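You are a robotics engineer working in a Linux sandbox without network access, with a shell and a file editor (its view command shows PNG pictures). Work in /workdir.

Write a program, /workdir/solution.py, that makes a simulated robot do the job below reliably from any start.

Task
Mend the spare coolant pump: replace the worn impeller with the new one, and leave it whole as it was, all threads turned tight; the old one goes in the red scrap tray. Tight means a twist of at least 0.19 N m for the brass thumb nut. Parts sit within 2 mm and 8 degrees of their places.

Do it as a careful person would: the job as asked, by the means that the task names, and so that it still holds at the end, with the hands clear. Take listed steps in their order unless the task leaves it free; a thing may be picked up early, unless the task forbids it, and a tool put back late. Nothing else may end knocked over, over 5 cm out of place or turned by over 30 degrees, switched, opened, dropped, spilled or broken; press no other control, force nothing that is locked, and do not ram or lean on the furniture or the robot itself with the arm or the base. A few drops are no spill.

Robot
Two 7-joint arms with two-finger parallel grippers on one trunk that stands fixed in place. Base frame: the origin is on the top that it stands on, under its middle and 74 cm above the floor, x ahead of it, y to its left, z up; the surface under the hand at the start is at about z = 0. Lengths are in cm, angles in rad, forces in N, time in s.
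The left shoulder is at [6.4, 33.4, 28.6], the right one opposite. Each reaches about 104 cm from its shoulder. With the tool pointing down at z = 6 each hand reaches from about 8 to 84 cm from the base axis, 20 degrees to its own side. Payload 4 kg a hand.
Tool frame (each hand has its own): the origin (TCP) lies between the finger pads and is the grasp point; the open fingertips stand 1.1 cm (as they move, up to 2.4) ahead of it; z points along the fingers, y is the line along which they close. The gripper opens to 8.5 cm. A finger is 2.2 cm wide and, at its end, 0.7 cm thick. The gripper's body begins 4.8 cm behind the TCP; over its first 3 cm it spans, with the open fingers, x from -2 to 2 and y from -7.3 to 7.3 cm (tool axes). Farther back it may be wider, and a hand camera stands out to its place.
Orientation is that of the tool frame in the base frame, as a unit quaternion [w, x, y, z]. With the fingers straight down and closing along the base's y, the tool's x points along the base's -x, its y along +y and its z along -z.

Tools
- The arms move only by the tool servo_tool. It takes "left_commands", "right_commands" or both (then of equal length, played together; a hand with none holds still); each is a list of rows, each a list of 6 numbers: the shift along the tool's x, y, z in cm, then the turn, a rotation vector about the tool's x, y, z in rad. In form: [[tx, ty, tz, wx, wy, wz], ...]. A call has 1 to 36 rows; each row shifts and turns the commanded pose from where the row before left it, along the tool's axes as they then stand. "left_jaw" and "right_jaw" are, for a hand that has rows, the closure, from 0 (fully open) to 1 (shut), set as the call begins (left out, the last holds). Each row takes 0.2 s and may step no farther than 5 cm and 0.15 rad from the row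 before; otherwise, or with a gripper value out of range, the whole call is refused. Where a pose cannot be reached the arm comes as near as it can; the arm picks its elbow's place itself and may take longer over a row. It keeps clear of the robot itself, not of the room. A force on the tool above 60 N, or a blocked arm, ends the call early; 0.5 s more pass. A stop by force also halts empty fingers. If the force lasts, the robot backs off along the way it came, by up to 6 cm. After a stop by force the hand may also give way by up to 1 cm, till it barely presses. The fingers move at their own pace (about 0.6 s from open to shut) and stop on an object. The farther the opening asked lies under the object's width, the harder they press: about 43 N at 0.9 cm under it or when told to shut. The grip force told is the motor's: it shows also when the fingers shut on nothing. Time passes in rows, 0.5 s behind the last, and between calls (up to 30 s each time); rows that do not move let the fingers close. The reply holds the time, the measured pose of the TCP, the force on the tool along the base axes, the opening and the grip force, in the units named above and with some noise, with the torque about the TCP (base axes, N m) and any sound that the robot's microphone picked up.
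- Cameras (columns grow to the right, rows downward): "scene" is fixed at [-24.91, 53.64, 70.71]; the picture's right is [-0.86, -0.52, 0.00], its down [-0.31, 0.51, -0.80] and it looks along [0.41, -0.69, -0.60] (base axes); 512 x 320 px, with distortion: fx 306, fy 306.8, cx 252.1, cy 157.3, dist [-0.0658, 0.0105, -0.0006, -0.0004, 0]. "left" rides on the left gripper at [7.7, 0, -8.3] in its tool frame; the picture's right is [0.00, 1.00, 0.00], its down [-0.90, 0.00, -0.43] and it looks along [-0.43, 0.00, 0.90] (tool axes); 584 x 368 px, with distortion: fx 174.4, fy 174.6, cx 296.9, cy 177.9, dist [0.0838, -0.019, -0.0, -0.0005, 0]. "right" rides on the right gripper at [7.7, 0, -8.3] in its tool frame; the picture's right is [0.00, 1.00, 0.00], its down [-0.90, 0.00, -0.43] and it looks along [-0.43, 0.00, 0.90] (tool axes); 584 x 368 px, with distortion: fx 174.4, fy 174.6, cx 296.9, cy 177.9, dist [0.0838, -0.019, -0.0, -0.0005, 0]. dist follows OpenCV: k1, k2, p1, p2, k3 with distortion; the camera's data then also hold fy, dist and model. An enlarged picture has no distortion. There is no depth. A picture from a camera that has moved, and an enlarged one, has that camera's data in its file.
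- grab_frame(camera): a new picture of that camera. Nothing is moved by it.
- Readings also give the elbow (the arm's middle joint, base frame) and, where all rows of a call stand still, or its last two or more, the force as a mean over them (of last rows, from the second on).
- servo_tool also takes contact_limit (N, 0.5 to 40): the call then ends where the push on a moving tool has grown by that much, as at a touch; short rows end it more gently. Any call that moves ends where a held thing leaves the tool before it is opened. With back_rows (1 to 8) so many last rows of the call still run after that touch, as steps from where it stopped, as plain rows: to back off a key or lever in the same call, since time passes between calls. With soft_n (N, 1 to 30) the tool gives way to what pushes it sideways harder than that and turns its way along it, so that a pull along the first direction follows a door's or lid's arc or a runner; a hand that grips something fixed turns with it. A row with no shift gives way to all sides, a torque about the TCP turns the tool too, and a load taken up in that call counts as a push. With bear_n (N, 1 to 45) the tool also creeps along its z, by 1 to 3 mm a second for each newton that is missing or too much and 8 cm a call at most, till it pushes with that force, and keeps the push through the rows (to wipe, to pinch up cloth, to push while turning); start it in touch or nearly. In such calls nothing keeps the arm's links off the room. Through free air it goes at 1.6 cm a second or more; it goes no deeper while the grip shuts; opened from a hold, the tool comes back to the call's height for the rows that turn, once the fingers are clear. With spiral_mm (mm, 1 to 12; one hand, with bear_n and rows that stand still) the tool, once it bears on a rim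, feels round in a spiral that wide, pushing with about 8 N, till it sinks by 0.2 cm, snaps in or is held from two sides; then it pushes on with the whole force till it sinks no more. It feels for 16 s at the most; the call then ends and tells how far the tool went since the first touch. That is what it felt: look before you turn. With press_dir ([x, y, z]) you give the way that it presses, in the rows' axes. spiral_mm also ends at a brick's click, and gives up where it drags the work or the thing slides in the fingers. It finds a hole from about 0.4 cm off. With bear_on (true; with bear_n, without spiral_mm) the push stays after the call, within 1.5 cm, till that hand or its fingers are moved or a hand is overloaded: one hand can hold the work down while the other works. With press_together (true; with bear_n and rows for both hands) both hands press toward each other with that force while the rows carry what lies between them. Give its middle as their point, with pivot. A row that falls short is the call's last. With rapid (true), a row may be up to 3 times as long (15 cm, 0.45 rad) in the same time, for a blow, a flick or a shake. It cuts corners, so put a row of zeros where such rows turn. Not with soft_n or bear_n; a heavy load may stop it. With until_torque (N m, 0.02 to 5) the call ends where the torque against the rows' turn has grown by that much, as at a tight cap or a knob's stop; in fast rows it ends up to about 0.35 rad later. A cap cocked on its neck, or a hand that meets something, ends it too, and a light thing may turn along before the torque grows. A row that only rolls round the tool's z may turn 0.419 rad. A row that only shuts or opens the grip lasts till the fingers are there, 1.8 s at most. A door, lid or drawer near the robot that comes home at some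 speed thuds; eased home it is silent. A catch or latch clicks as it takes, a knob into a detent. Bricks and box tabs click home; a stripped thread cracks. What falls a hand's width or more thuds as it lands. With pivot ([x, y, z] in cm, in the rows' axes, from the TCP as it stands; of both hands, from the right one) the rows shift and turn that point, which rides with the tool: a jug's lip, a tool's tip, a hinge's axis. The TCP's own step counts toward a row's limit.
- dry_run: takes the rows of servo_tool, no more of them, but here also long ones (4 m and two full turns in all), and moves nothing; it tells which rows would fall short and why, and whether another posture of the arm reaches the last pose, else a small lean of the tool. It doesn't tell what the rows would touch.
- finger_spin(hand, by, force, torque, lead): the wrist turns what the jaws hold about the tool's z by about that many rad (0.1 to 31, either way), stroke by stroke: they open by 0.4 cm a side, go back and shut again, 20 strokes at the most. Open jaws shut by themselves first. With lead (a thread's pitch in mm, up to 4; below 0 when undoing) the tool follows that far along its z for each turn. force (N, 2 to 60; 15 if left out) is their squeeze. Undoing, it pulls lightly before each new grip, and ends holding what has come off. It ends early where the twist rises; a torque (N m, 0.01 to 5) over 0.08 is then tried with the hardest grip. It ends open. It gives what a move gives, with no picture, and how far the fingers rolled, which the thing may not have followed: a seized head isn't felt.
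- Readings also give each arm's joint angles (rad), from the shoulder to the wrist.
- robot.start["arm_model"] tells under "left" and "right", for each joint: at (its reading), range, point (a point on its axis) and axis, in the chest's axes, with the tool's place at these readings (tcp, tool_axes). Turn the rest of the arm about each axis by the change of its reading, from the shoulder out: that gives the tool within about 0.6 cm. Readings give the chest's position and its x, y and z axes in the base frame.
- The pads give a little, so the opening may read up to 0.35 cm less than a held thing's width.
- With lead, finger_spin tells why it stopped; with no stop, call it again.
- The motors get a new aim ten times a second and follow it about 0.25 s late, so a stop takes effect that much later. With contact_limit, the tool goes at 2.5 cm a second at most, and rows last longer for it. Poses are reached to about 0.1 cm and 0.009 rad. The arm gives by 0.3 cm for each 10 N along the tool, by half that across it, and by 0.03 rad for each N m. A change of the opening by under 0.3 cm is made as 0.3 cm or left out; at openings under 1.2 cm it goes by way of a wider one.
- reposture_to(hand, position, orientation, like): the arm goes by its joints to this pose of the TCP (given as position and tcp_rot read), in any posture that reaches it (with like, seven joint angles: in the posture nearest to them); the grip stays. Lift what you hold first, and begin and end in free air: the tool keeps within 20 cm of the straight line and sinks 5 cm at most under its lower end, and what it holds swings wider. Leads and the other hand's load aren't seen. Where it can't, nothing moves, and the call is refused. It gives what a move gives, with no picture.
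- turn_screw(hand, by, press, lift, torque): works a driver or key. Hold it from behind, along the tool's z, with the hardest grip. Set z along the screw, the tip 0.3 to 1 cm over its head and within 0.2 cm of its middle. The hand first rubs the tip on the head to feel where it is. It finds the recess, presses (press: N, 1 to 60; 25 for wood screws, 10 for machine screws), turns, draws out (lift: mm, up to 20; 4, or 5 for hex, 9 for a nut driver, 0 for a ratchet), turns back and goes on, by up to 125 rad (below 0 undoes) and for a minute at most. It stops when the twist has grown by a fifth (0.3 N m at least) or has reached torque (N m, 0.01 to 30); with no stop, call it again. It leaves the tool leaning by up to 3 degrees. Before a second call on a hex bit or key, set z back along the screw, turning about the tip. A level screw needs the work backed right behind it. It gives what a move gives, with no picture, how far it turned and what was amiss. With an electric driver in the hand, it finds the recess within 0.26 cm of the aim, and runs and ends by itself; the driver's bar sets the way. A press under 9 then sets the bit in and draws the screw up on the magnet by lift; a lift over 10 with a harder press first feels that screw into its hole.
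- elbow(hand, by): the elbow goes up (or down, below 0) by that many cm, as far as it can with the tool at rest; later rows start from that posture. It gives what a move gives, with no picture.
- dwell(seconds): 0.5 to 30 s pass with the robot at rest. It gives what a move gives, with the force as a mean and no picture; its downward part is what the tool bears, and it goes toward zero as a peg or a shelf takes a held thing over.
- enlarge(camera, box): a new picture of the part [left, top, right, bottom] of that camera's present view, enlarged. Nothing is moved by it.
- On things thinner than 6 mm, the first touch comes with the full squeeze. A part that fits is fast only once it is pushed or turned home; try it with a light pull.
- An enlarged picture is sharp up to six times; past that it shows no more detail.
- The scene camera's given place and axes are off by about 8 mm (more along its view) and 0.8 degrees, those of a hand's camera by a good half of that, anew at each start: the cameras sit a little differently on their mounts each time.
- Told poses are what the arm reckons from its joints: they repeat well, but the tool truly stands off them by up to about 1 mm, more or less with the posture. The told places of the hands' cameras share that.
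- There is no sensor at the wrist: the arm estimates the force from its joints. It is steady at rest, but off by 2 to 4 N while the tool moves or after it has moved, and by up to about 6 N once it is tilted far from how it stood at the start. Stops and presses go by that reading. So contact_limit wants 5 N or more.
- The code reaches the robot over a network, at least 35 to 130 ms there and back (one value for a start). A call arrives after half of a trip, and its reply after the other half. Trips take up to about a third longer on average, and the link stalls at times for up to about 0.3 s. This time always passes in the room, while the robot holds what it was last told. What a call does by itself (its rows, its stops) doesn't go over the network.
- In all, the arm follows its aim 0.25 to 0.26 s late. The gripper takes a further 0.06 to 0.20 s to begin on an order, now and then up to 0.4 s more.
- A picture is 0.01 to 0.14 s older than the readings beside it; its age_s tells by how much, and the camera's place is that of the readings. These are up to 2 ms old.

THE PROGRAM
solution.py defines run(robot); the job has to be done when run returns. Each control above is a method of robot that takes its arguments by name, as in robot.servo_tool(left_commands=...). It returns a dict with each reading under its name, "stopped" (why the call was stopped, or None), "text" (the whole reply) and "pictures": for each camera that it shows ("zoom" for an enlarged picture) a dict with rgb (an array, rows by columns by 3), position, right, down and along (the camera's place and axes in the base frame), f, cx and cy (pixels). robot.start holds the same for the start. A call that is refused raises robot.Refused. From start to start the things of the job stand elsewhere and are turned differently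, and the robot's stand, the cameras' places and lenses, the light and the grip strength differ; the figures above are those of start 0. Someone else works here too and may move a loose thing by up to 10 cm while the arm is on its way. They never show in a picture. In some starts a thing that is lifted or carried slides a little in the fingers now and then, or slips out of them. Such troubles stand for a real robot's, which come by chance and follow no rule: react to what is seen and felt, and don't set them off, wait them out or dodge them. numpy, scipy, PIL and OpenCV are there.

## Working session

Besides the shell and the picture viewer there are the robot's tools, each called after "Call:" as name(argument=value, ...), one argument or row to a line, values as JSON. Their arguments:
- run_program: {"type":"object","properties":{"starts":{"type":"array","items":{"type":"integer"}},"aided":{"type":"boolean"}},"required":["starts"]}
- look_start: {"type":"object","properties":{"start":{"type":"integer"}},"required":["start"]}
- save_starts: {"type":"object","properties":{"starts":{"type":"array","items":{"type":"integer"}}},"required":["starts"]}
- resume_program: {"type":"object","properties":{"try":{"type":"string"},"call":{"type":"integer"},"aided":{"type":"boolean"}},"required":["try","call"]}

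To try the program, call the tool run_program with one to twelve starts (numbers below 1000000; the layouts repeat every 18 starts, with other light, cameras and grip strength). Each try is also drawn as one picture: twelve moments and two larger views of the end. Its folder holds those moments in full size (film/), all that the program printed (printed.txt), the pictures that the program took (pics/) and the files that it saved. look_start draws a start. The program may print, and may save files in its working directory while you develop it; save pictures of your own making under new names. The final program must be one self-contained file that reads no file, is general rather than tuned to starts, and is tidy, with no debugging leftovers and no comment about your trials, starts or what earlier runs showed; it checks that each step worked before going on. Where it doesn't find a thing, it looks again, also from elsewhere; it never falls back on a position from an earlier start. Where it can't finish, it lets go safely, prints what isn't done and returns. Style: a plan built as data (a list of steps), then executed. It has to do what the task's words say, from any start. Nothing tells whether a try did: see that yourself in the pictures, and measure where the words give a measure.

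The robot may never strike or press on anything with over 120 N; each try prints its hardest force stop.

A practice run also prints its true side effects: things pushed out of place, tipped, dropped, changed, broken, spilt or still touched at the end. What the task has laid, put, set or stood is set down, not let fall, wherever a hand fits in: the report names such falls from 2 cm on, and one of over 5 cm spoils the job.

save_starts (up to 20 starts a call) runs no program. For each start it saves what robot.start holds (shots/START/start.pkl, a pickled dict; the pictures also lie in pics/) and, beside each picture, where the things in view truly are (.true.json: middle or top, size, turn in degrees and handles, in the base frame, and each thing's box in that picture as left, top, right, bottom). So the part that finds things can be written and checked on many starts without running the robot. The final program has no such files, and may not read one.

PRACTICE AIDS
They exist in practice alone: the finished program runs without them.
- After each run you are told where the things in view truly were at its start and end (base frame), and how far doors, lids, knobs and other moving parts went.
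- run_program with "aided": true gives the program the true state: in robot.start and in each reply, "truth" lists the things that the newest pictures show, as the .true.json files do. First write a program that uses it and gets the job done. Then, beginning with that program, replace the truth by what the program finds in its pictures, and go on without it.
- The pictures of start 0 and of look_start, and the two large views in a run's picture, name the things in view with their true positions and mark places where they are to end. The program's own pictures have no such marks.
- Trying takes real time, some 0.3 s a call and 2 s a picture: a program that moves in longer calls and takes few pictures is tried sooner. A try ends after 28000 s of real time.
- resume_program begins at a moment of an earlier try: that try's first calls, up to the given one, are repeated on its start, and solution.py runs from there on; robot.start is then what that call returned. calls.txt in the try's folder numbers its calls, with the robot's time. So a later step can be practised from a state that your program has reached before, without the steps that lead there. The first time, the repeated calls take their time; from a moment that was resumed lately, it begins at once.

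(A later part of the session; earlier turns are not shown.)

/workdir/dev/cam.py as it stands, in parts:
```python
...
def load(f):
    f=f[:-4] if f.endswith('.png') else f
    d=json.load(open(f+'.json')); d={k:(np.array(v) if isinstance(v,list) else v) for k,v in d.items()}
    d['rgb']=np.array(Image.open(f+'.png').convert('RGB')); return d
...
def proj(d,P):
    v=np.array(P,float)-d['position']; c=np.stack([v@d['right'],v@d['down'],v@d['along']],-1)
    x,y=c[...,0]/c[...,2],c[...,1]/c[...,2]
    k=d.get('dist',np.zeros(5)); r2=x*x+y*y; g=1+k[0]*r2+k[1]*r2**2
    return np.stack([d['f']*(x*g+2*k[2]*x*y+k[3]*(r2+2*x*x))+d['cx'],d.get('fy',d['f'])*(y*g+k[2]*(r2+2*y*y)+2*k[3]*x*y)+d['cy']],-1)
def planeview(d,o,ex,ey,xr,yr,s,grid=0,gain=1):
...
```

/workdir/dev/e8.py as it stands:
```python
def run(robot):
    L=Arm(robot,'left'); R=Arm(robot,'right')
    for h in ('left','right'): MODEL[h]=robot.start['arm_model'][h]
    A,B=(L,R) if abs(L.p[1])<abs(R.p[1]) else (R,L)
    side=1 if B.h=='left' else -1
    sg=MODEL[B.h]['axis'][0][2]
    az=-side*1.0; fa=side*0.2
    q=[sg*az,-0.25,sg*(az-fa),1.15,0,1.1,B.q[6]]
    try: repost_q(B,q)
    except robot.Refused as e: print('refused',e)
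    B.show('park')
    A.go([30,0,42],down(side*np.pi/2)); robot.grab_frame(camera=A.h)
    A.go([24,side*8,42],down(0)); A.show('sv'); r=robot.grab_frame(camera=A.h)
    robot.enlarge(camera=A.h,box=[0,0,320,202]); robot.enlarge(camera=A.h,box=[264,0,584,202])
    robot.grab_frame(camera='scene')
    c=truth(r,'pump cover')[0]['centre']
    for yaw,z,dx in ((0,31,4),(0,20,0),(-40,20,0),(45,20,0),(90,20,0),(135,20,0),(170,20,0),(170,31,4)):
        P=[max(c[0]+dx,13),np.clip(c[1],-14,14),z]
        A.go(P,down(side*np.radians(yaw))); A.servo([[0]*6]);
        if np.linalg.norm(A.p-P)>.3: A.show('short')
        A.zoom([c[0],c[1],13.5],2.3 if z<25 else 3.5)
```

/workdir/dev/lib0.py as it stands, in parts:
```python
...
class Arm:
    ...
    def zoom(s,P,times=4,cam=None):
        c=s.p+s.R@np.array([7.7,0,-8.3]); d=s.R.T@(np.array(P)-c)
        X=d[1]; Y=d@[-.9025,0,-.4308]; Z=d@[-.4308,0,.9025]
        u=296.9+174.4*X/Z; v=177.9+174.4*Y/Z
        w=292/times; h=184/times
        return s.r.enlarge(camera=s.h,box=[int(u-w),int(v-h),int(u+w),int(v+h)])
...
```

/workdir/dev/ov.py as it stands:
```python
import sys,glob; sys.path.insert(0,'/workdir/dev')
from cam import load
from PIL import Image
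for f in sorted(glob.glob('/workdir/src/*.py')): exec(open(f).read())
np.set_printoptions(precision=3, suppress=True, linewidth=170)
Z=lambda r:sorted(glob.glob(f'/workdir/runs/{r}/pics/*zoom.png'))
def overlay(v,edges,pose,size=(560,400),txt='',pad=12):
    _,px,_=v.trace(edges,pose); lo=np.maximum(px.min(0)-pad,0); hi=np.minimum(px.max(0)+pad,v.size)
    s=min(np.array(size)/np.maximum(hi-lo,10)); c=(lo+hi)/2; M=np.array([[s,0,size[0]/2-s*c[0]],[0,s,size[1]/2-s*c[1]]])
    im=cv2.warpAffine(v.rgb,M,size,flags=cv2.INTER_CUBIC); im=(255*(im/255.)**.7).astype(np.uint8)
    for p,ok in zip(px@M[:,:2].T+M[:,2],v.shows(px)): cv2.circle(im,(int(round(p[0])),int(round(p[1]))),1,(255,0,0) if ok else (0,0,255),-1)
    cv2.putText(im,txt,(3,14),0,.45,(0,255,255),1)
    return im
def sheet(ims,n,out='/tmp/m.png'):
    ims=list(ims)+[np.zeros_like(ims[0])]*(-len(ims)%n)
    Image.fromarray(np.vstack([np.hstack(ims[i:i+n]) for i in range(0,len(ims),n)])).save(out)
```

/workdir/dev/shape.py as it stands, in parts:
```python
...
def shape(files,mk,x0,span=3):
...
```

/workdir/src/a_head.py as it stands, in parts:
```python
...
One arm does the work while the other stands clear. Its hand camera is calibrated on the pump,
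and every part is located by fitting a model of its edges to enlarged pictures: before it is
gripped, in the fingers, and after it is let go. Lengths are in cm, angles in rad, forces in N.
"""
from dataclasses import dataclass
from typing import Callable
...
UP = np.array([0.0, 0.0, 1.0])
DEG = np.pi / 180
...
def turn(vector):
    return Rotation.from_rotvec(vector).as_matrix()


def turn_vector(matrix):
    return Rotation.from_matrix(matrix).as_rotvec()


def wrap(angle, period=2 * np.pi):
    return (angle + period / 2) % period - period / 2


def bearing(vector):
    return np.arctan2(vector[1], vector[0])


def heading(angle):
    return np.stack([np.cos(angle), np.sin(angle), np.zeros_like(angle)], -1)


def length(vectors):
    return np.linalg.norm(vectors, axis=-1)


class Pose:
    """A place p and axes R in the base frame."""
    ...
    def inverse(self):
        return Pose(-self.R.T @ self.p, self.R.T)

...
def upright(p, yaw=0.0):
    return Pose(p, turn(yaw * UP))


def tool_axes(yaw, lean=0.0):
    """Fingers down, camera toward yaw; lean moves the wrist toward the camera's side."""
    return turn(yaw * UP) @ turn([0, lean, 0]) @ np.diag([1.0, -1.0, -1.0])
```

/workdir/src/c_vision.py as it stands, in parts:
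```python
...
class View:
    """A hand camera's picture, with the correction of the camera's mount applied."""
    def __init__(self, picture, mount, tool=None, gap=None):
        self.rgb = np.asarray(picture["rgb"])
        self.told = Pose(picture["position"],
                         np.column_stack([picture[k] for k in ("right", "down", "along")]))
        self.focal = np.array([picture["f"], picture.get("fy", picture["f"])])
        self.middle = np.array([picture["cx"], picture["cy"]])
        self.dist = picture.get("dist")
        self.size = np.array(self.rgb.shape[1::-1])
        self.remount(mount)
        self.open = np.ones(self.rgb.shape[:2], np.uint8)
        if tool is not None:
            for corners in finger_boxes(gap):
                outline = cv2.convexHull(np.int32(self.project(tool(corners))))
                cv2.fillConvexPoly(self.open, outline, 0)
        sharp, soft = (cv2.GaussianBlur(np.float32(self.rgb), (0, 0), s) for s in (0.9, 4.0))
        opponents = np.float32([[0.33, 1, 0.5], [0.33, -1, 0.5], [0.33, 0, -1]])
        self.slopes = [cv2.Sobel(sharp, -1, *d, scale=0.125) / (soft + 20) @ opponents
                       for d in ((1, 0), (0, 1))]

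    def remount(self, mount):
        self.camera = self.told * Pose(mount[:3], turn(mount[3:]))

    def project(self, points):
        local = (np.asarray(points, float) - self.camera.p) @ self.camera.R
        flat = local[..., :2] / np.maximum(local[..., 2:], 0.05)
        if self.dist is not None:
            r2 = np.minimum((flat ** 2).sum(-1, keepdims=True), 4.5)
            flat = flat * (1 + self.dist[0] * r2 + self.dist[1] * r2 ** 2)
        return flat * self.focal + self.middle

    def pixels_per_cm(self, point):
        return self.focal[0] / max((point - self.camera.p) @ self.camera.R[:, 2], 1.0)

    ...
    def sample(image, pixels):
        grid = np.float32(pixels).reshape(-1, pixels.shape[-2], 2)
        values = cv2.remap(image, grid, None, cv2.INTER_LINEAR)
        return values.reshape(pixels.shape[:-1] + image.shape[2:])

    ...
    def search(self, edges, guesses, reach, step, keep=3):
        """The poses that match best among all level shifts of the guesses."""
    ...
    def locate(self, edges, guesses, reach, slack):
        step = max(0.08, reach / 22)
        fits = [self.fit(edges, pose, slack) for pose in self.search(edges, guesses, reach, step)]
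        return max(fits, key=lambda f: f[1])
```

View /tmp/m.png

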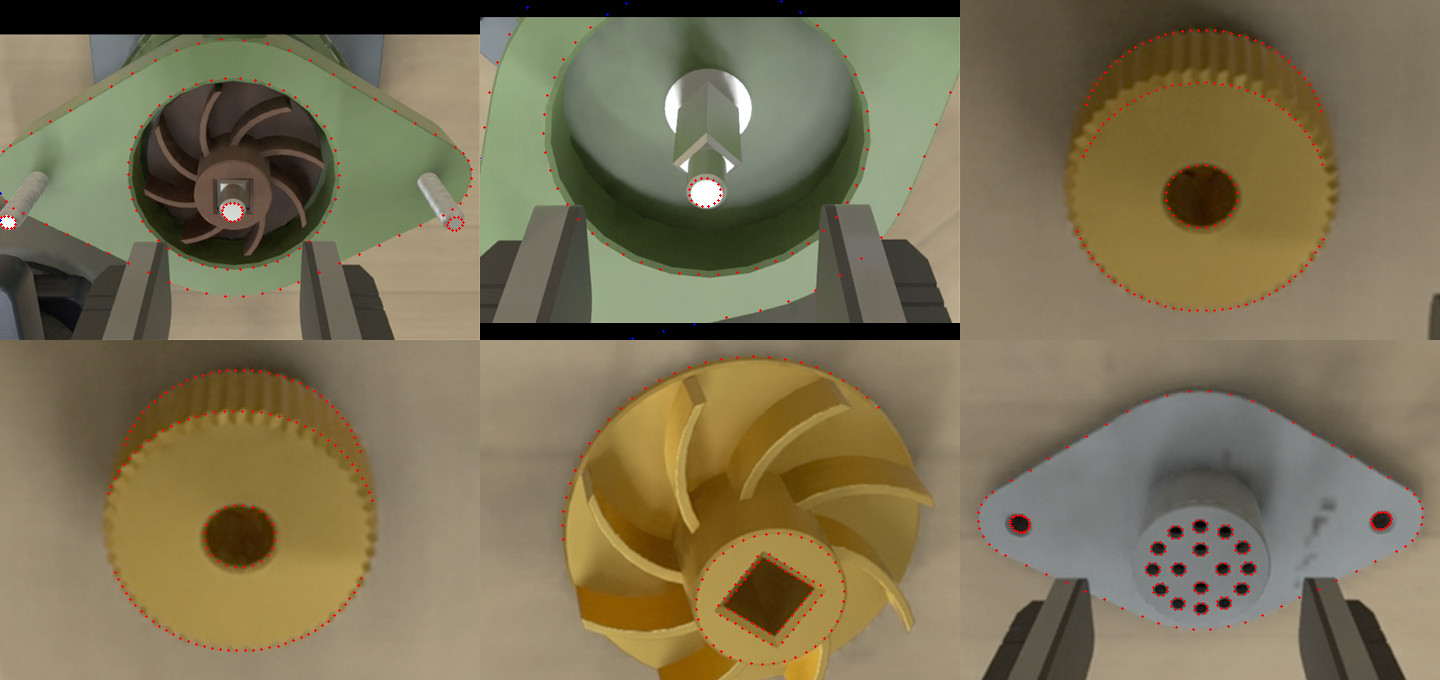

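```bash
cd /workdir
python3 - <<'E'
import sys,glob; sys.path.insert(0,'dev')
from cam import *
rows=[[],[],[]]
for s in (0,1,3,7,9,12):
    fs=[f for f in sorted(glob.glob(f'runs/015_start{s}/pics/*.png')) if ('left' in f or 'right' in f) and '000_' not in f]
    for k in (0,1):
        d=load(fs[k]); im=planeview(d,[0,0,0],[0,-1,0],[1,0,0],(-70,70),(-30,65),2)
        rows[k].append(im)
    l=np.log(cv2.GaussianBlur(im.astype(np.float32),(0,0),.7)+4)
    a=l[...,0]-l[...,1]; b=l[...,1]-l[...,2]
    rows[2].append(np.clip(np.stack([a*500,b*300,b*0+100],-1),0,255).astype(np.uint8))
Image.fromarray(np.vstack([np.hstack(r) for r in rows])).save('/tmp/m.png')
E
```

```text
(no output)
```

View /tmp/m.png

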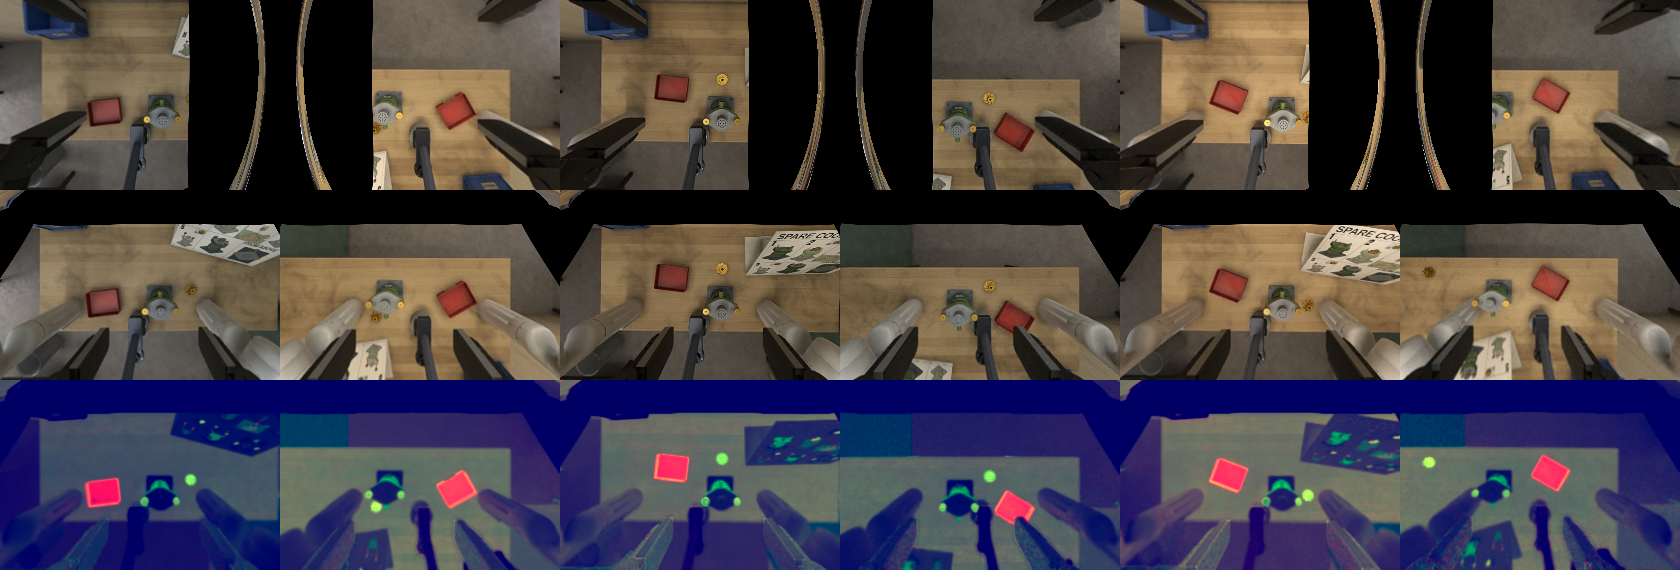

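```bash
cd /workdir; python3 - <<'E'
import sys,glob; sys.path.insert(0,'dev')
from cam import *
def ch(d,P,r=1):
    u,v=proj(d,P).round().astype(int); c=d['rgb'][v-r:v+r+1,u-r:u+r+1].reshape(-1,3).mean(0); l=np.log(c+4); return np.array([l[0]-l[1],l[1]-l[2],l.mean()])
for s,pu,im,tr in [(0,(11.2,-10),(15.1,-25.6),(9.3,17.2)),(1,(13.8,15),(2.1,21.5),(11.3,-17)),(3,(11.2,-10),(25.8,-10.8),(21.3,13.5)),(7,(8.8,10),(16.5,-4.8),(3,-14)),(9,(11.2,-10),(7.5,-23.2),(17.6,15.3)),(12,(13.8,20),(23.4,55.1),(18.7,-5.3))]:
    f=[f for f in sorted(glob.glob(f'runs/015_start{s}/pics/*.png')) if ('left' in f or 'right' in f) and '000_' not in f][1]
    d=load(f); w=ch(d,[21,4,0],3); o=lambda P,r=1:(ch(d,P,r)-w).round(2)
    print(s,'wood',w.round(2),'far',o([20,-25*np.sign(pu[1])*1.6,0]),'floor',o([35,0,0] if pu[1]>0 else [-12,-8,0]),'imp',o([*im,1],2),'nut',o([pu[0],pu[1]+5.8,13],2),'tray',o([*tr,0]),'green',o([pu[0]+4.3,pu[1]+1.5,9.5],0),'cover',o([pu[0]+2,pu[1]+2.5,11.7]))
Z=lambda r:sorted(glob.glob(f'/workdir/runs/{r}/pics/*zoom.png'))
d=load(Z('014_start0')[1]); w=ch(d,[27,-19,0],3); print('cap',ch(d,[25.6,-15.9,1.4],3)-w,ch(d,[26.4,-15.9,.6],3)-w)
d=load(Z('014_start0')[2]); print('worn',ch(d,[11.5,-9.1,11.9],3)-w,ch(d,[13.2,-10,9.6],8)-w,'green',ch(d,[11.5,-5.8,10.9],3)-w)
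E
```

```text
0 wood [0.13 0.26 4.83] far [-0.01 -0.02 -0.01] floor [-0.09 -0.22 -0.27] imp [ 0.11  0.61 -0.67] nut [0.02 0.29 0.22] tray [ 0.46 -0.21 -0.22] green [-0.28  0.23 -0.92] cover [-0.17 -0.28 -0.11]
1 wood [0.19 0.37 4.92] far [ 0.01 -0.   -0.12] floor [-0.08 -0.23 -0.48] imp [ 0.19  0.79 -0.77] nut [ 0.06  0.34 -0.07] tray [ 0.78 -0.14 -0.53] green [-0.24  0.1  -0.67] cover [-0.15 -0.29  0.03]
3 wood [0.2  0.35 4.57] far [-0.03 -0.01  0.12] floor [-0.11 -0.22 -0.21] imp [ 0.1   0.61 -0.47] nut [-0.03  0.3   0.44] tray [ 0.61 -0.18 -0.29] green [-0.27  0.48 -1.4 ] cover [-0.18 -0.28  0.14]
7 wood [0.17 0.32 4.72] far [-0.01  0.02 -0.03] floor [-0.12 -0.21 -0.43] imp [ 0.09  0.59 -0.38] nut [ 0.04  0.37 -0.04] tray [ 0.8  -0.08 -0.5 ] green [-0.29  0.16 -0.66] cover [-0.18 -0.28  0.04]
9 wood [0.22 0.37 4.86] far [-0.01 -0.01 -0.03] floor [-0.09 -0.22 -0.46] imp [ 0.18  0.84 -0.73] nut [-0.11  0.14  0.31] tray [ 0.64 -0.16 -0.41] green [-0.22  0.21 -1.01] cover [-0.16 -0.28  0.06]
12 wood [0.23 0.34 4.7 ] far [-0.15 -0.23 -0.31] floor [-0.12 -0.23 -0.34] imp [ 0.19  1.08 -0.89] nut [-0.01  0.24  0.07] tray [ 0.61 -0.17 -0.12] green [-0.23 -0.05 -0.29] cover [-0.2  -0.26  0.16]
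cap [-0.125 -0.177  0.451] [-0.052 -0.05  -0.154]
worn [ 0.186 -0.052 -0.456] [ 0.081 -0.15  -1.169] green [-0.312  0.027  0.206]
```

```bash
cd /workdir; cat > src/b_parts.py <<'E'

# ------------------------------------------------------------------------------------- parts
# An edge model lists points and tangents, in the part's frame, of the edges seen from an eye.
# A part's origin is the middle of its underside; the pump's x axis runs through its studs.

STUD_OFFSET, STUD_TOP, PIN_TOP = 5.8, 13.4, 12.8
IMPELLER_SEAT, COVER_SEAT, NUT_SEAT, CAP_SEAT = 9.3, 10.9, 11.72, 11.9
PITCH, THREAD_TURNS = 0.1, 6.0
TRAY_HALF, TRAY_FLOOR, TRAY_RIM = np.array([7.5, 6.0, 0.0]), 0.4, 3.0


def ring(radius, z, count, x=0.0, y=0.0, near=None, far=None):
    """A level circle, or its arc that is near to or far from an eye."""
    out = heading((np.arange(count) + 0.5) * 2 * np.pi / count)
    for eye, sign, least in ((near, 1, 0.3), (far, -1, -0.3)):
        if eye is not None:
            out = out[sign * out @ heading(bearing(eye - [x, y, 0])) > least]
    return np.hstack([radius * out + [x, y, z], np.cross(UP, out)])


def square(half, z, count):
    sides = []
    for out in heading(np.arange(4) * np.pi / 2):
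        along = np.cross(UP, out)
        sides += [np.r_[half * (out + t * along) + z * UP, along]
                  for t in np.linspace(-0.8, 0.8, count)]
    return np.array(sides)


def flange_outline(z):
    """The rounded rhomb that the cover and the pump's top share."""
    slant = np.arccos((4.2 - 1.3) / STUD_OFFSET)
    out = heading(np.r_[np.linspace(0.1, slant, 5), [slant] * 6, np.linspace(slant, 1.5, 4)])
    blend = np.r_[[0.0] * 5, np.linspace(0.15, 0.85, 6), [1.0] * 4][:, None]
    quarter = np.hstack([(1 - blend) * [STUD_OFFSET, 0, 0] + (1.3 + 2.9 * blend) * out + z * UP,
                         np.cross(UP, out)])
    return np.vstack([quarter * [a, b, 1, a, b, 1] for a in (-1, 1) for b in (-1, 1)])


def placed(edges, eye, x, z):
    return edges(eye - [x, 0, z]) + [x, 0, z, 0, 0, 0]


def nut_edges(eye):
    return np.vstack([ring(1.17, 1.49, 64, far=eye), ring(1.18, 0.41, 64, near=eye),
                      ring(0.32, 1.46, 20)])


def cap_edges(eye):
    return np.vstack([ring(0.6, 1.4, 24), ring(0.8, 1.2, 36), ring(0.8, 0.0, 60, near=eye)])


def strainer_edges(eye):
    middles = np.vstack([1.3 * heading(np.arange(12) * np.pi / 6),
                         0.6 * heading(np.arange(4) * np.pi / 2)])
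    return np.vstack([ring(0.2, 3.6, 8, x, y) for x, y, _ in middles])


def cover_edges(eye):
    holes = [ring(0.32, 0.72, 14, x) for x in (-STUD_OFFSET, STUD_OFFSET)]
    return np.vstack([strainer_edges(eye), flange_outline(0.77)] + holes)


def impeller_edges(eye):
    return np.vstack([ring(1.06, 2.6, 40), square(0.57, 2.6, 5), square(0.465, 2.5, 9),
                      ring(2.8, 0.05, 72, near=eye)])


def closed_pump_edges(eye):
    nuts = [placed(nut_edges, eye, x, NUT_SEAT)[:-20] for x in (-STUD_OFFSET, STUD_OFFSET)]
    return np.vstack([placed(strainer_edges, eye, 0, COVER_SEAT)] + nuts)


def tray_edges(eye):
    return square(TRAY_HALF, TRAY_RIM, 20)


@dataclass(eq=False)
class Part:
    name: str
    edges: Callable
    width: float          # where it is gripped
    hold: float           # height of the fingertips above its underside
    height: float
    discs: tuple          # (x, radius) of circles that cover its footprint
    period: float         # the turn after which it looks the same; 0 if it is round
    seat_x: float
    seat_z: float
    entry: float          # height of its underside where it meets the pin or the studs
    colour: str
    pose: Pose = None

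    @property
    def radius(self):
        return max(abs(x) + r for x, r in self.discs)

    @property
    def opening(self):
        return self.width + 1.3


def pump_parts():
    def nut(name, x):
        return Part(name, nut_edges, 2.4, 0.4, 1.5, ((0, 1.2),), 0, x, NUT_SEAT, STUD_TOP, "brass")

    def impeller(name, colour):
        return Part(name, impeller_edges, 2.2, 1.72, 2.6, ((0, 2.8),), np.pi / 2,
                    0, IMPELLER_SEAT, PIN_TOP, colour)

    rhomb = ((-5.8, 1.4), (-3.5, 2.6), (0, 4.2), (3.5, 2.6), (5.8, 1.4))
    parts = [nut("near nut", -STUD_OFFSET), nut("far nut", STUD_OFFSET),
             Part("cover", cover_edges, 3.8, 1.2, 3.6, rhomb, np.pi, 0, COVER_SEAT, STUD_TOP, "grey"),
             Part("cap", cap_edges, 1.6, 0.35, 1.4, ((0, 0.8),), 0, 0, CAP_SEAT, PIN_TOP, "grey"),
             impeller("worn impeller", "brown"), impeller("new impeller", "brass")]
    return {part.name: part for part in parts}

E
cat >> src/c_vision.py <<'E'
    def chroma(self):
        tone = np.log(cv2.GaussianBlur(np.float32(self.rgb), (0, 0), 0.9) + 4)
        return tone[..., :2] - tone[..., 1:]

    def colours(self, wood):
        """Masks of the colours that matter, judged against the bench's wood."""
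        red, yellow = np.moveaxis(self.chroma() - wood, -1, 0)
        masks = {"wood": (np.abs(red) < 0.07) & (yellow > -0.1) & (yellow < 0.13),
                 "brass": (yellow > 0.2) & (red > -0.12) & (red < 0.4),
                 "red": (red > 0.33) & (yellow < 0.2),
                 "green": (red < -0.19) & (yellow > -0.1),
                 "grey": (yellow < -0.1) & (red < 0),
                 "brown": (red > 0.06) & (red < 0.33) & (yellow < 0.05)}
        return {name: mask & (self.open > 0) for name, mask in masks.items()}

    def on_level(self, pixels, z):
        """Where the rays through these pixels meet the height z."""
        bent = flat = (np.asarray(pixels, float) - self.middle) / self.focal
        for _ in range(0 if self.dist is None else 8):
            r2 = (flat ** 2).sum(-1, keepdims=True)
            flat = bent / (1 + self.dist[0] * r2 + self.dist[1] * r2 ** 2)
        rays = flat @ self.camera.R[:, :2].T + self.camera.R[:, 2]
        return self.camera.p + rays * (z - self.camera.p[2]) / np.minimum(rays[..., 2:], -0.05)

    def blobs(self, mask, z):
        """Middle (at the height z) and area in square cm of each patch of a mask."""
        _, _, stats, middles = cv2.connectedComponentsWithStats(np.uint8(mask))
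        places = self.on_level(middles[1:], z)
        return [(place, count / self.pixels_per_cm(place) ** 2)
                for place, count in zip(places, stats[1:, cv2.CC_STAT_AREA])]

E
cat > src/d_arm.py <<'E'

# -------------------------------------------------------------------------------------- arms

UPPER_ARM, FOREARM, WRIST_TO_TCP, FINGERTIP, FULL_GAP = 42.1, 31.4, 31.0, 2.33, 8.5
REST = [0.0] * 6


def box(xs, ys, zs):
    return np.array([[x, y, z] for x in xs for y in ys for z in zs], float)


def finger_boxes(gap):
    """Corners, in the tool's frame, of boxes round what the camera sees of the gripper."""
    tip, half = FINGERTIP + 0.05 - 1.2 * (gap / FULL_GAP) ** 2.5, gap / 2
    boxes = [box((-2, 2.2), (-4.5, 4.5), (-6, -4.5))]
    for side in ([1, 1, 1], [1, -1, 1]):
        boxes += [box((-1.15, 1.15), (half - 0.03, half + 1.3), (tip - 3.9, tip)) * side,
                  box((-2, 2), (half - 0.3, half + 3.4), (tip - 5.5, tip - 3.5)) * side,
                  box((-2, 2), (half / 2 - 0.5, 7.4), (-6, tip - 5)) * side]
    return boxes


def hand_spheres(gap):
    """Middles and radii, in the tool's frame, of spheres that fill the hand and its camera."""
    half = gap / 2
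    paired = [(0.55, half + 0.4, 1.7, 0.6), (-0.55, half + 0.4, 1.7, 0.6), (0, half + 0.4, 0.3, 1.1),
              (0, half + 1.5, -2.4, 1.7), (0, half / 2 + 3.2, -4.6, 1.6), (0, 5.0, -7, 1.6),
              (0, 2, -7.5, 2.5), (5.5, 2.5, -15, 2.2)]
    single = [(-3.8, 0, -9.3, 2.0), (-3.8, 0, -11.2, 2.0), (8, 0, -9.8, 2.0), (5.5, 0, -15, 2.2),
              (0, 0, -WRIST_TO_TCP, 5.2)] + [(0, 0, -h, 3.9) for h in (12, 16, 20, 24, 28)]
    return np.vstack([paired, np.multiply(paired, [1, -1, 1, 1]), single])


def row_between(start, end):
    step = start.inverse() * end
    return [float(v) for v in np.r_[step.p, turn_vector(step.R)]]


def between(start, end, share):
    return Pose(start.p + share * (end.p - start.p),
                start.R @ turn(share * turn_vector(start.R.T @ end.R)))


class Arm:
    def __init__(self, robot, hand):
        self.robot, self.hand = robot, hand
        self.model = robot.start["arm_model"][hand]
        self.chest = Pose(robot.start["chest position"], np.transpose(robot.start["chest axes"]))
        self.shoulder = self.chest(self.model["point"][0][:2] + self.model["point"][1][2:])
        self.mount = np.zeros(6)
        self.read(robot.start)
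        self.camera_to_tool = View(robot.start["pictures"][hand], self.mount).told.inverse() * self.pose

    def read(self, reply):
        w, x, y, z = reply[f"{self.hand}_tcp_rot"]
        self.pose = Pose(reply[f"{self.hand}_position"], Rotation.from_quat([x, y, z, w]).as_matrix())
        self.gap = reply[f"{self.hand}_finger_gap"]
        self.force = np.array(reply[f"{self.hand}_ft_force"])
        self.twist = reply[f"{self.hand}_ft_torque"][2]
        self.joints = np.array(reply[f"{self.hand}_joint angles"])
        return reply

    def servo(self, rows, gap=None, **options):
        """Play rows; returns why they were stopped, or None."""
        if gap is not None:
            options[f"{self.hand}_jaw"] = float(np.clip(1 - gap / FULL_GAP, 0, 1))
        for first in range(0, len(rows), 36):
            options[f"{self.hand}_commands"] = rows[first:first + 36]
            stopped = self.read(self.robot.servo_tool(**options))["stopped"]
            if stopped:
                return stopped
        return None

    def rows(self, poses, step=3.5, twist=0.14):
        rows = []
        for start, end in zip(poses, poses[1:]):
            whole = np.array(row_between(start, end))
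            count = int(max(length(whole[:3]) / step, length(whole[3:]) / twist)) + 1
            stops = [between(start, end, k / count) for k in range(count + 1)]
            rows += [row_between(a, b) for a, b in zip(stops, stops[1:])]
        return rows

    def move(self, *poses, step=3.5, **options):
        return self.servo(self.rows([self.pose, *poses], step), **options)

    def settle(self, pose, within=0.04):
        for _ in range(4):
            if length(self.pose.p - pose.p) < within:
                break
            self.move(pose, step=1.0)

    def set_gap(self, gap):
        self.servo([REST], gap)

    def can_follow(self, poses):
        """How many of these poses the arm gets to before it would fall short."""
        rows = [row_between(a, b) for a, b in zip([self.pose, *poses], poses)]
        text = self.robot.dry_run(**{f"{self.hand}_commands": rows})["text"]
        short = re.search(r"fall short: rows? (\d+)", text)
        return int(short.group(1)) - 1 if short else len(poses)

    def roll(self, pose):
        """The tool's yaw, counted so that the last joint never has to pass its stop."""
        outward = bearing(pose([0, 0, -WRIST_TO_TCP]) - self.shoulder)
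        return outward, wrap(pose.yaw - outward)

    def spheres(self, pose, gap):
        """Spheres that fill hand and forearm at a pose, or None if it is out of reach."""
        wrist = pose([0, 0, -WRIST_TO_TCP])
        span = length(wrist - self.shoulder)
        outward, roll = self.roll(pose)
        if not 25.5 < span < 71.5 or abs(roll) > 2.35:
            return None
        rise = (np.arcsin((wrist[2] - self.shoulder[2]) / span)
                + np.arccos((UPPER_ARM ** 2 + span ** 2 - FOREARM ** 2) / (2 * UPPER_ARM * span)))
        elbow = self.shoulder + UPPER_ARM * (np.cos(rise) * heading(outward) + np.sin(rise) * UP)
        if (wrist - elbow) @ pose.R[:, 2] < FOREARM * np.cos(1.95):
            return None
        hand = hand_spheres(gap)
        forearm = [np.r_[wrist + share * (elbow - wrist), 4.6] for share in (0.2, 0.4, 0.6, 0.8)]
        return np.vstack([np.column_stack([pose(hand[:, :3]), hand[:, 3]]), forearm])

    def pose_at(self, joints):
        pose = self.chest
        for axis, point, change in zip(self.model["axis"], self.model["point"],
                                       joints - np.array(self.model["at"])):
            spin = turn(np.array(axis) * change)
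            pose = pose * Pose(point - spin @ point, spin)
        return pose * Pose(self.model["tcp"], np.transpose(self.model["tool_axes"]))

    def stand_clear(self, point):
        """Raise the hand, with the shoulder's narrow side to a point and the arm leaning from it."""
        sign, side = self.model["axis"][0][2], np.sign(self.shoulder[1])
        facing = side * np.clip(side * bearing(point - self.shoulder), -1.9, 1.0)
        goal = np.array([sign * facing, -0.25, sign * (facing - 0.2 * side), 0.75, 0, 1.6,
                         self.joints[6]])
        for share in (1.0, 0.5, 1.0, 0.3, 0.5, 1.0):
            if np.abs(goal - self.joints).max() < 0.25:
                break
            joints = self.joints + share * (goal - self.joints)
            pose = self.pose_at(joints)
            x, y, z, w = Rotation.from_matrix(pose.R).as_quat().tolist()
            with suppress(self.robot.Refused):
                self.read(self.robot.reposture_to(hand=self.hand, position=pose.p.tolist(),
                                                  orientation=[w, x, y, z], like=joints.tolist()))

    def view_of(self, picture):
        told = Pose(picture["position"], np.column_stack([picture[k] for k in ("right", "down", "along")]))
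        self.pose = told * self.camera_to_tool
        return View(picture, self.mount, self.pose, self.gap)

    def look_wide(self):
        return self.view_of(self.robot.grab_frame(camera=self.hand)["pictures"][self.hand])

    def look_at(self, points):
        """An enlarged picture that holds these points."""
        lens = View(self.robot.start["pictures"][self.hand], self.mount)
        lens.told = self.pose * self.camera_to_tool.inverse()
        lens.remount(self.mount)
        pixels = lens.project(points)
        half = lens.size / 2 * np.clip((np.ptp(pixels, axis=0) / lens.size).max(), 1 / 6, 0.9)
        middle = np.clip((pixels.min(0) + pixels.max(0)) / 2, half, lens.size - half)
        frame = [int(round(v)) for v in np.r_[middle - half, middle + half]]
        return self.view_of(self.robot.enlarge(camera=self.hand, box=frame)["pictures"]["zoom"])

E
cat > src/e_bench.py <<'E'

# ------------------------------------------------------------------------------------- bench
# A solid is an upright prism round a level line: its two ends, a radius and the top's height.

def solid(start, end, radius, top):
    return [start[0], start[1], end[0], end[1], radius, top]


def fence(pose, half, radius, top):
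    corners = pose(np.multiply([[1, 1, 0], [-1, 1, 0], [-1, -1, 0], [1, -1, 0]], half))
    return [solid(a, b, radius, top) for a, b in zip(corners, np.roll(corners, 1, 0))]


def pump_solids(pump):
    shapes = (((STUD_OFFSET, 0, 0), 1.4, 13.9), ((3.5, 0, 0), 2.6, 11.7), ((0, 0, 0), 4.5, 11.7),
              ((0, 0, 0), 1.9, 14.5), ((0, 6, 0), 1.1, 10.7))
    return ([solid(pump(end), pump(np.negative(end)), radius, top) for end, radius, top in shapes]
            + fence(pump, [5.2, 5.2, 0], 1.3, 1.4))


def part_solids(part, pose):
    top = pose.p[2] + part.height
    return [solid(pose([x, 0, 0]), pose([x, 0, 0]), radius, top) for x, radius in part.discs]


def robot_solids(arms):
    mast = [solid((-1, 0), (-12, 0), 2.2, 70), solid((-10, 0), (3.5, 0), 3.2, 12.5),
            solid((0, 0), (0, 0), 5.5, 8)]
    return mast + [solid(arm.shoulder, arm.shoulder, 4.8, 45) for arm in arms]


def level_distances(points, solids):
    solids = np.asarray(solids, float)
    line = solids[:, 2:4] - solids[:, :2]
    offset = points[..., None, :2] - solids[:, :2]
    share = np.clip((offset * line).sum(-1) / ((line ** 2).sum(-1) + 1e-9), 0, 1)
    return length(offset - share[..., None] * line) - solids[:, 4]


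def clearance(spheres, solids):
    """The least distance between any of the spheres and any of the solids."""
    if not solids:
        return np.inf
    aside = level_distances(spheres, solids)
    above = spheres[:, 2:3] - np.asarray(solids)[:, 5]
    distance = (np.hypot(np.maximum(aside, 0), np.maximum(above, 0))
                + np.minimum(np.maximum(aside, above), 0))
    return (distance - spheres[:, 3:]).min()


class BenchMap:
    """Which cells of the bench top were last seen as bare wood."""
    CELL = 0.5

    def __init__(self):
        self.cells = np.stack(np.meshgrid(np.arange(-30, 60, self.CELL), np.arange(-75, 75, self.CELL),
                                          0.0, indexing="ij"), -1)[:, :, 0]
        self.bare = np.zeros(self.cells.shape[:2], bool)
        self.covered = np.zeros_like(self.bare)
        self.top = np.zeros_like(self.bare)
        self.wood = None

    def index(self, points):
        steps = np.round((points[..., :2] - self.cells[0, 0, :2]) / self.CELL).astype(int)
        return tuple(np.moveaxis(np.clip(steps, 0, np.array(self.bare.shape) - 1), -1, 0))

    def depth(self, mask):
        """How far each cell lies inside a mask."""
        return cv2.distanceTransform(np.pad(np.uint8(mask), 1), cv2.DIST_L2, 5)[1:-1, 1:-1] * self.CELL

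    def update(self, view, solids, load=None):
        """Take in a wide picture, leaving out what known solids or the hand's load hide."""
        in_sight = cv2.erode(view.open, np.ones((9, 9), np.uint8))
        rim = heading(np.arange(12) * np.pi / 6)
        hulls = [] if load is None else [load]
        for ax, ay, bx, by, radius, top in solids:
            ends = box([0], [0], np.linspace(0, min(top, view.camera.p[2] - 3), 5))
            ends = np.vstack([ends + [ax, ay, 0], ends + [bx, by, 0]])
            hulls.append((ends[:, None] + (radius + 0.7) * rim).reshape(-1, 3))
        for points in hulls:
            cv2.fillConvexPoly(in_sight, cv2.convexHull(np.int32(view.project(points))), 0)
        pixels = view.project(self.cells)
        steep = length(self.cells - view.camera.p) < 2.2 * view.camera.p[2]
        seen = (view.sample(np.float32(in_sight), pixels) > 0.99) & steep
        known = self.bare if self.bare.any() else length(self.cells - [12, 0, 0]) < 18
        if (seen & known).sum() > 200:
            self.wood = np.median(view.sample(view.chroma(), pixels)[seen & known], axis=0)
        wood = cv2.medianBlur(np.uint8(view.colours(self.wood)["wood"]), 3)
        wood = view.sample(np.float32(wood), pixels) > 0.5
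        self.bare = np.where(seen, wood, self.bare)
        self.covered = np.where(seen, ~wood, self.covered)
        count, labels = cv2.connectedComponents(np.uint8(self.depth(self.bare) > 1.6))
        wide = np.isin(labels, [k for k in range(1, count) if (labels == k).sum() > 150])
        wide = self.bare & (self.depth(~wide) < 2.2)
        if wide.any():
            outline = cv2.convexHull(cv2.findNonZero(np.uint8(wide | self.top)))
            self.top = cv2.fillConvexPoly(np.uint8(self.top), outline, 1) > 0

    def strangers(self, known):
        """Solids over large things on the bench that are none of the known ones."""
        inside = self.depth(self.covered & self.top)
        cells, inside = self.cells[::4, ::4], inside[::4, ::4]
        found = (inside > 3) & (inside < 8) & (level_distances(cells, known).min(-1) > 4)
        return [solid(cell, cell, deep, min(27, 5 * deep))
                for cell, deep in zip(cells[found], inside[found])]

E
sed -i 's/^from dataclasses import dataclass/import re\nfrom contextlib import suppress\nfrom dataclasses import dataclass/' src/a_head.py
python3 - <<'E' 2>&1 | tail -30
exec(open('dev/ov.py').read())
import time
class A_: 
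    def __init__(s,y): s.shoulder=np.array([6,y,28.6])
T=Pose([7.7,0,-8.3],np.array([[0,1,0],[-.9025,0,-.4308],[-.4308,0,.9025]]).T).inverse()
ims=[];ims2=[]
for s,pu,im,tr in [(0,(11.2,-10),(15.1,-25.6),(9.3,17.2,-83)),(7,(8.8,10),(16.5,-4.8),(1,-16.2,59)),(9,(11.2,-10),(7.5,-23.2),(17.6,15.3,-111)),(12,(13.8,20),(23.4,55.1),(18.7,-5.3,61))]:
    fs=[f for f in sorted(glob.glob(f'runs/015_start{s}/pics/*.png')) if ('left' in f or 'right' in f) and '000_' not in f]
    B=BenchMap(); tray=upright([*tr[:2],0],tr[2]*DEG)
    sol=robot_solids([A_(33),A_(-33)])+pump_solids(upright([*pu,0],np.pi/2))+fence(tray,TRAY_HALF,.3,3)+[solid(im,im,2.8,2.6)]
    for f in fs:
        d=load(f); v=View(d,np.zeros(6)); v=View(d,np.zeros(6),v.told*T,8.5); t=time.time(); B.update(v,sol)
    c=v.colours(B.wood)
    print(s,round(time.time()-t,2),[(k,[(p[:2].round(1).tolist(),round(a)) for p,a in v.blobs(c[k],z) if a>8 and B.top[B.index(p)]]) for k,z in (('red',2),('green',7),('brass',1))])
    p=max(v.blobs(c['red'],2),key=lambda b:b[1])[0]; t=time.time()
    P,q=v.locate(tray_edges,[upright(p*[1,1,0],y*DEG) for y in range(0,180,6)],4,[1,1,.01,.001,.001,.1]); print('   tray',P.p,P.yaw/DEG,q,tr,time.time()-t)
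    o=v.sample(v.rgb,v.project(B.cells)).copy(); o[B.bare,1]=200; o[B.covered&B.top,0]=255; o[~B.top]//=2
    for q in B.strangers(sol)+sol:
        for e in (q[:2],q[2:4]):
            i,j=B.index(np.array(e)); cv2.circle(o,(int(j),int(i)),int(q[4]*2),(0,0,255),1)
    ims.append(cv2.resize(o[::-1,::-1],(450,270))); r=v.rgb.copy(); r[v.open==0,2]=160; ims2.append(cv2.resize(r,(450,270)))
sheet(ims+ims2,4)
E
```

```text
0 0.03 [('red', [([10.2, 17.7], 185)]), ('green', [([44.7, -39.8], 10), ([41.8, -45.9], 18), ([39.7, -53.1], 13), ([36.3, -33.4], 22), ([15.2, -9.4], 26)]), ('brass', [([15.8, -24.7], 24), ([5.1, -2.1], 11)])]
   tray [10.211 17.514 -0.   ] 97.4812648180794 0.975 (9.3, 17.2, -83) 0.801349401473999
7 0.03 [('red', [([3.1, -15.5], 144)]), ('green', [([12.3, 9.7], 28), ([-20.6, 31.9], 12)]), ('brass', [([17.4, -4.4], 27), ([2.2, 18.7], 8), ([2.2, 2.9], 8)])]
   tray [  1.827 -15.87   -0.   ] 58.62992731570105 1.0 (1, -16.2, 59) 0.5624825954437256
9 0.03 [('red', [([18.7, 15.3], 202)]), ('green', [([35.7, -34.9], 47), ([25.2, -38.4], 11), ([15.5, -10.3], 23)]), ('brass', [([8.2, -23.4], 24)])]
   tray [18.049 14.714  0.   ] 68.80855845776573 0.975 (17.6, 15.3, -111) 0.5760190486907959
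12 0.03 [('red', [([19.7, -4.4], 182)]), ('green', [([17.4, 18.5], 22)]), ('brass', [([24.3, 54.8], 34)])]
   tray [19.362 -4.032 -0.   ] 60.06142263298229 0.9 (18.7, -5.3, 61) 0.5774555206298828
```

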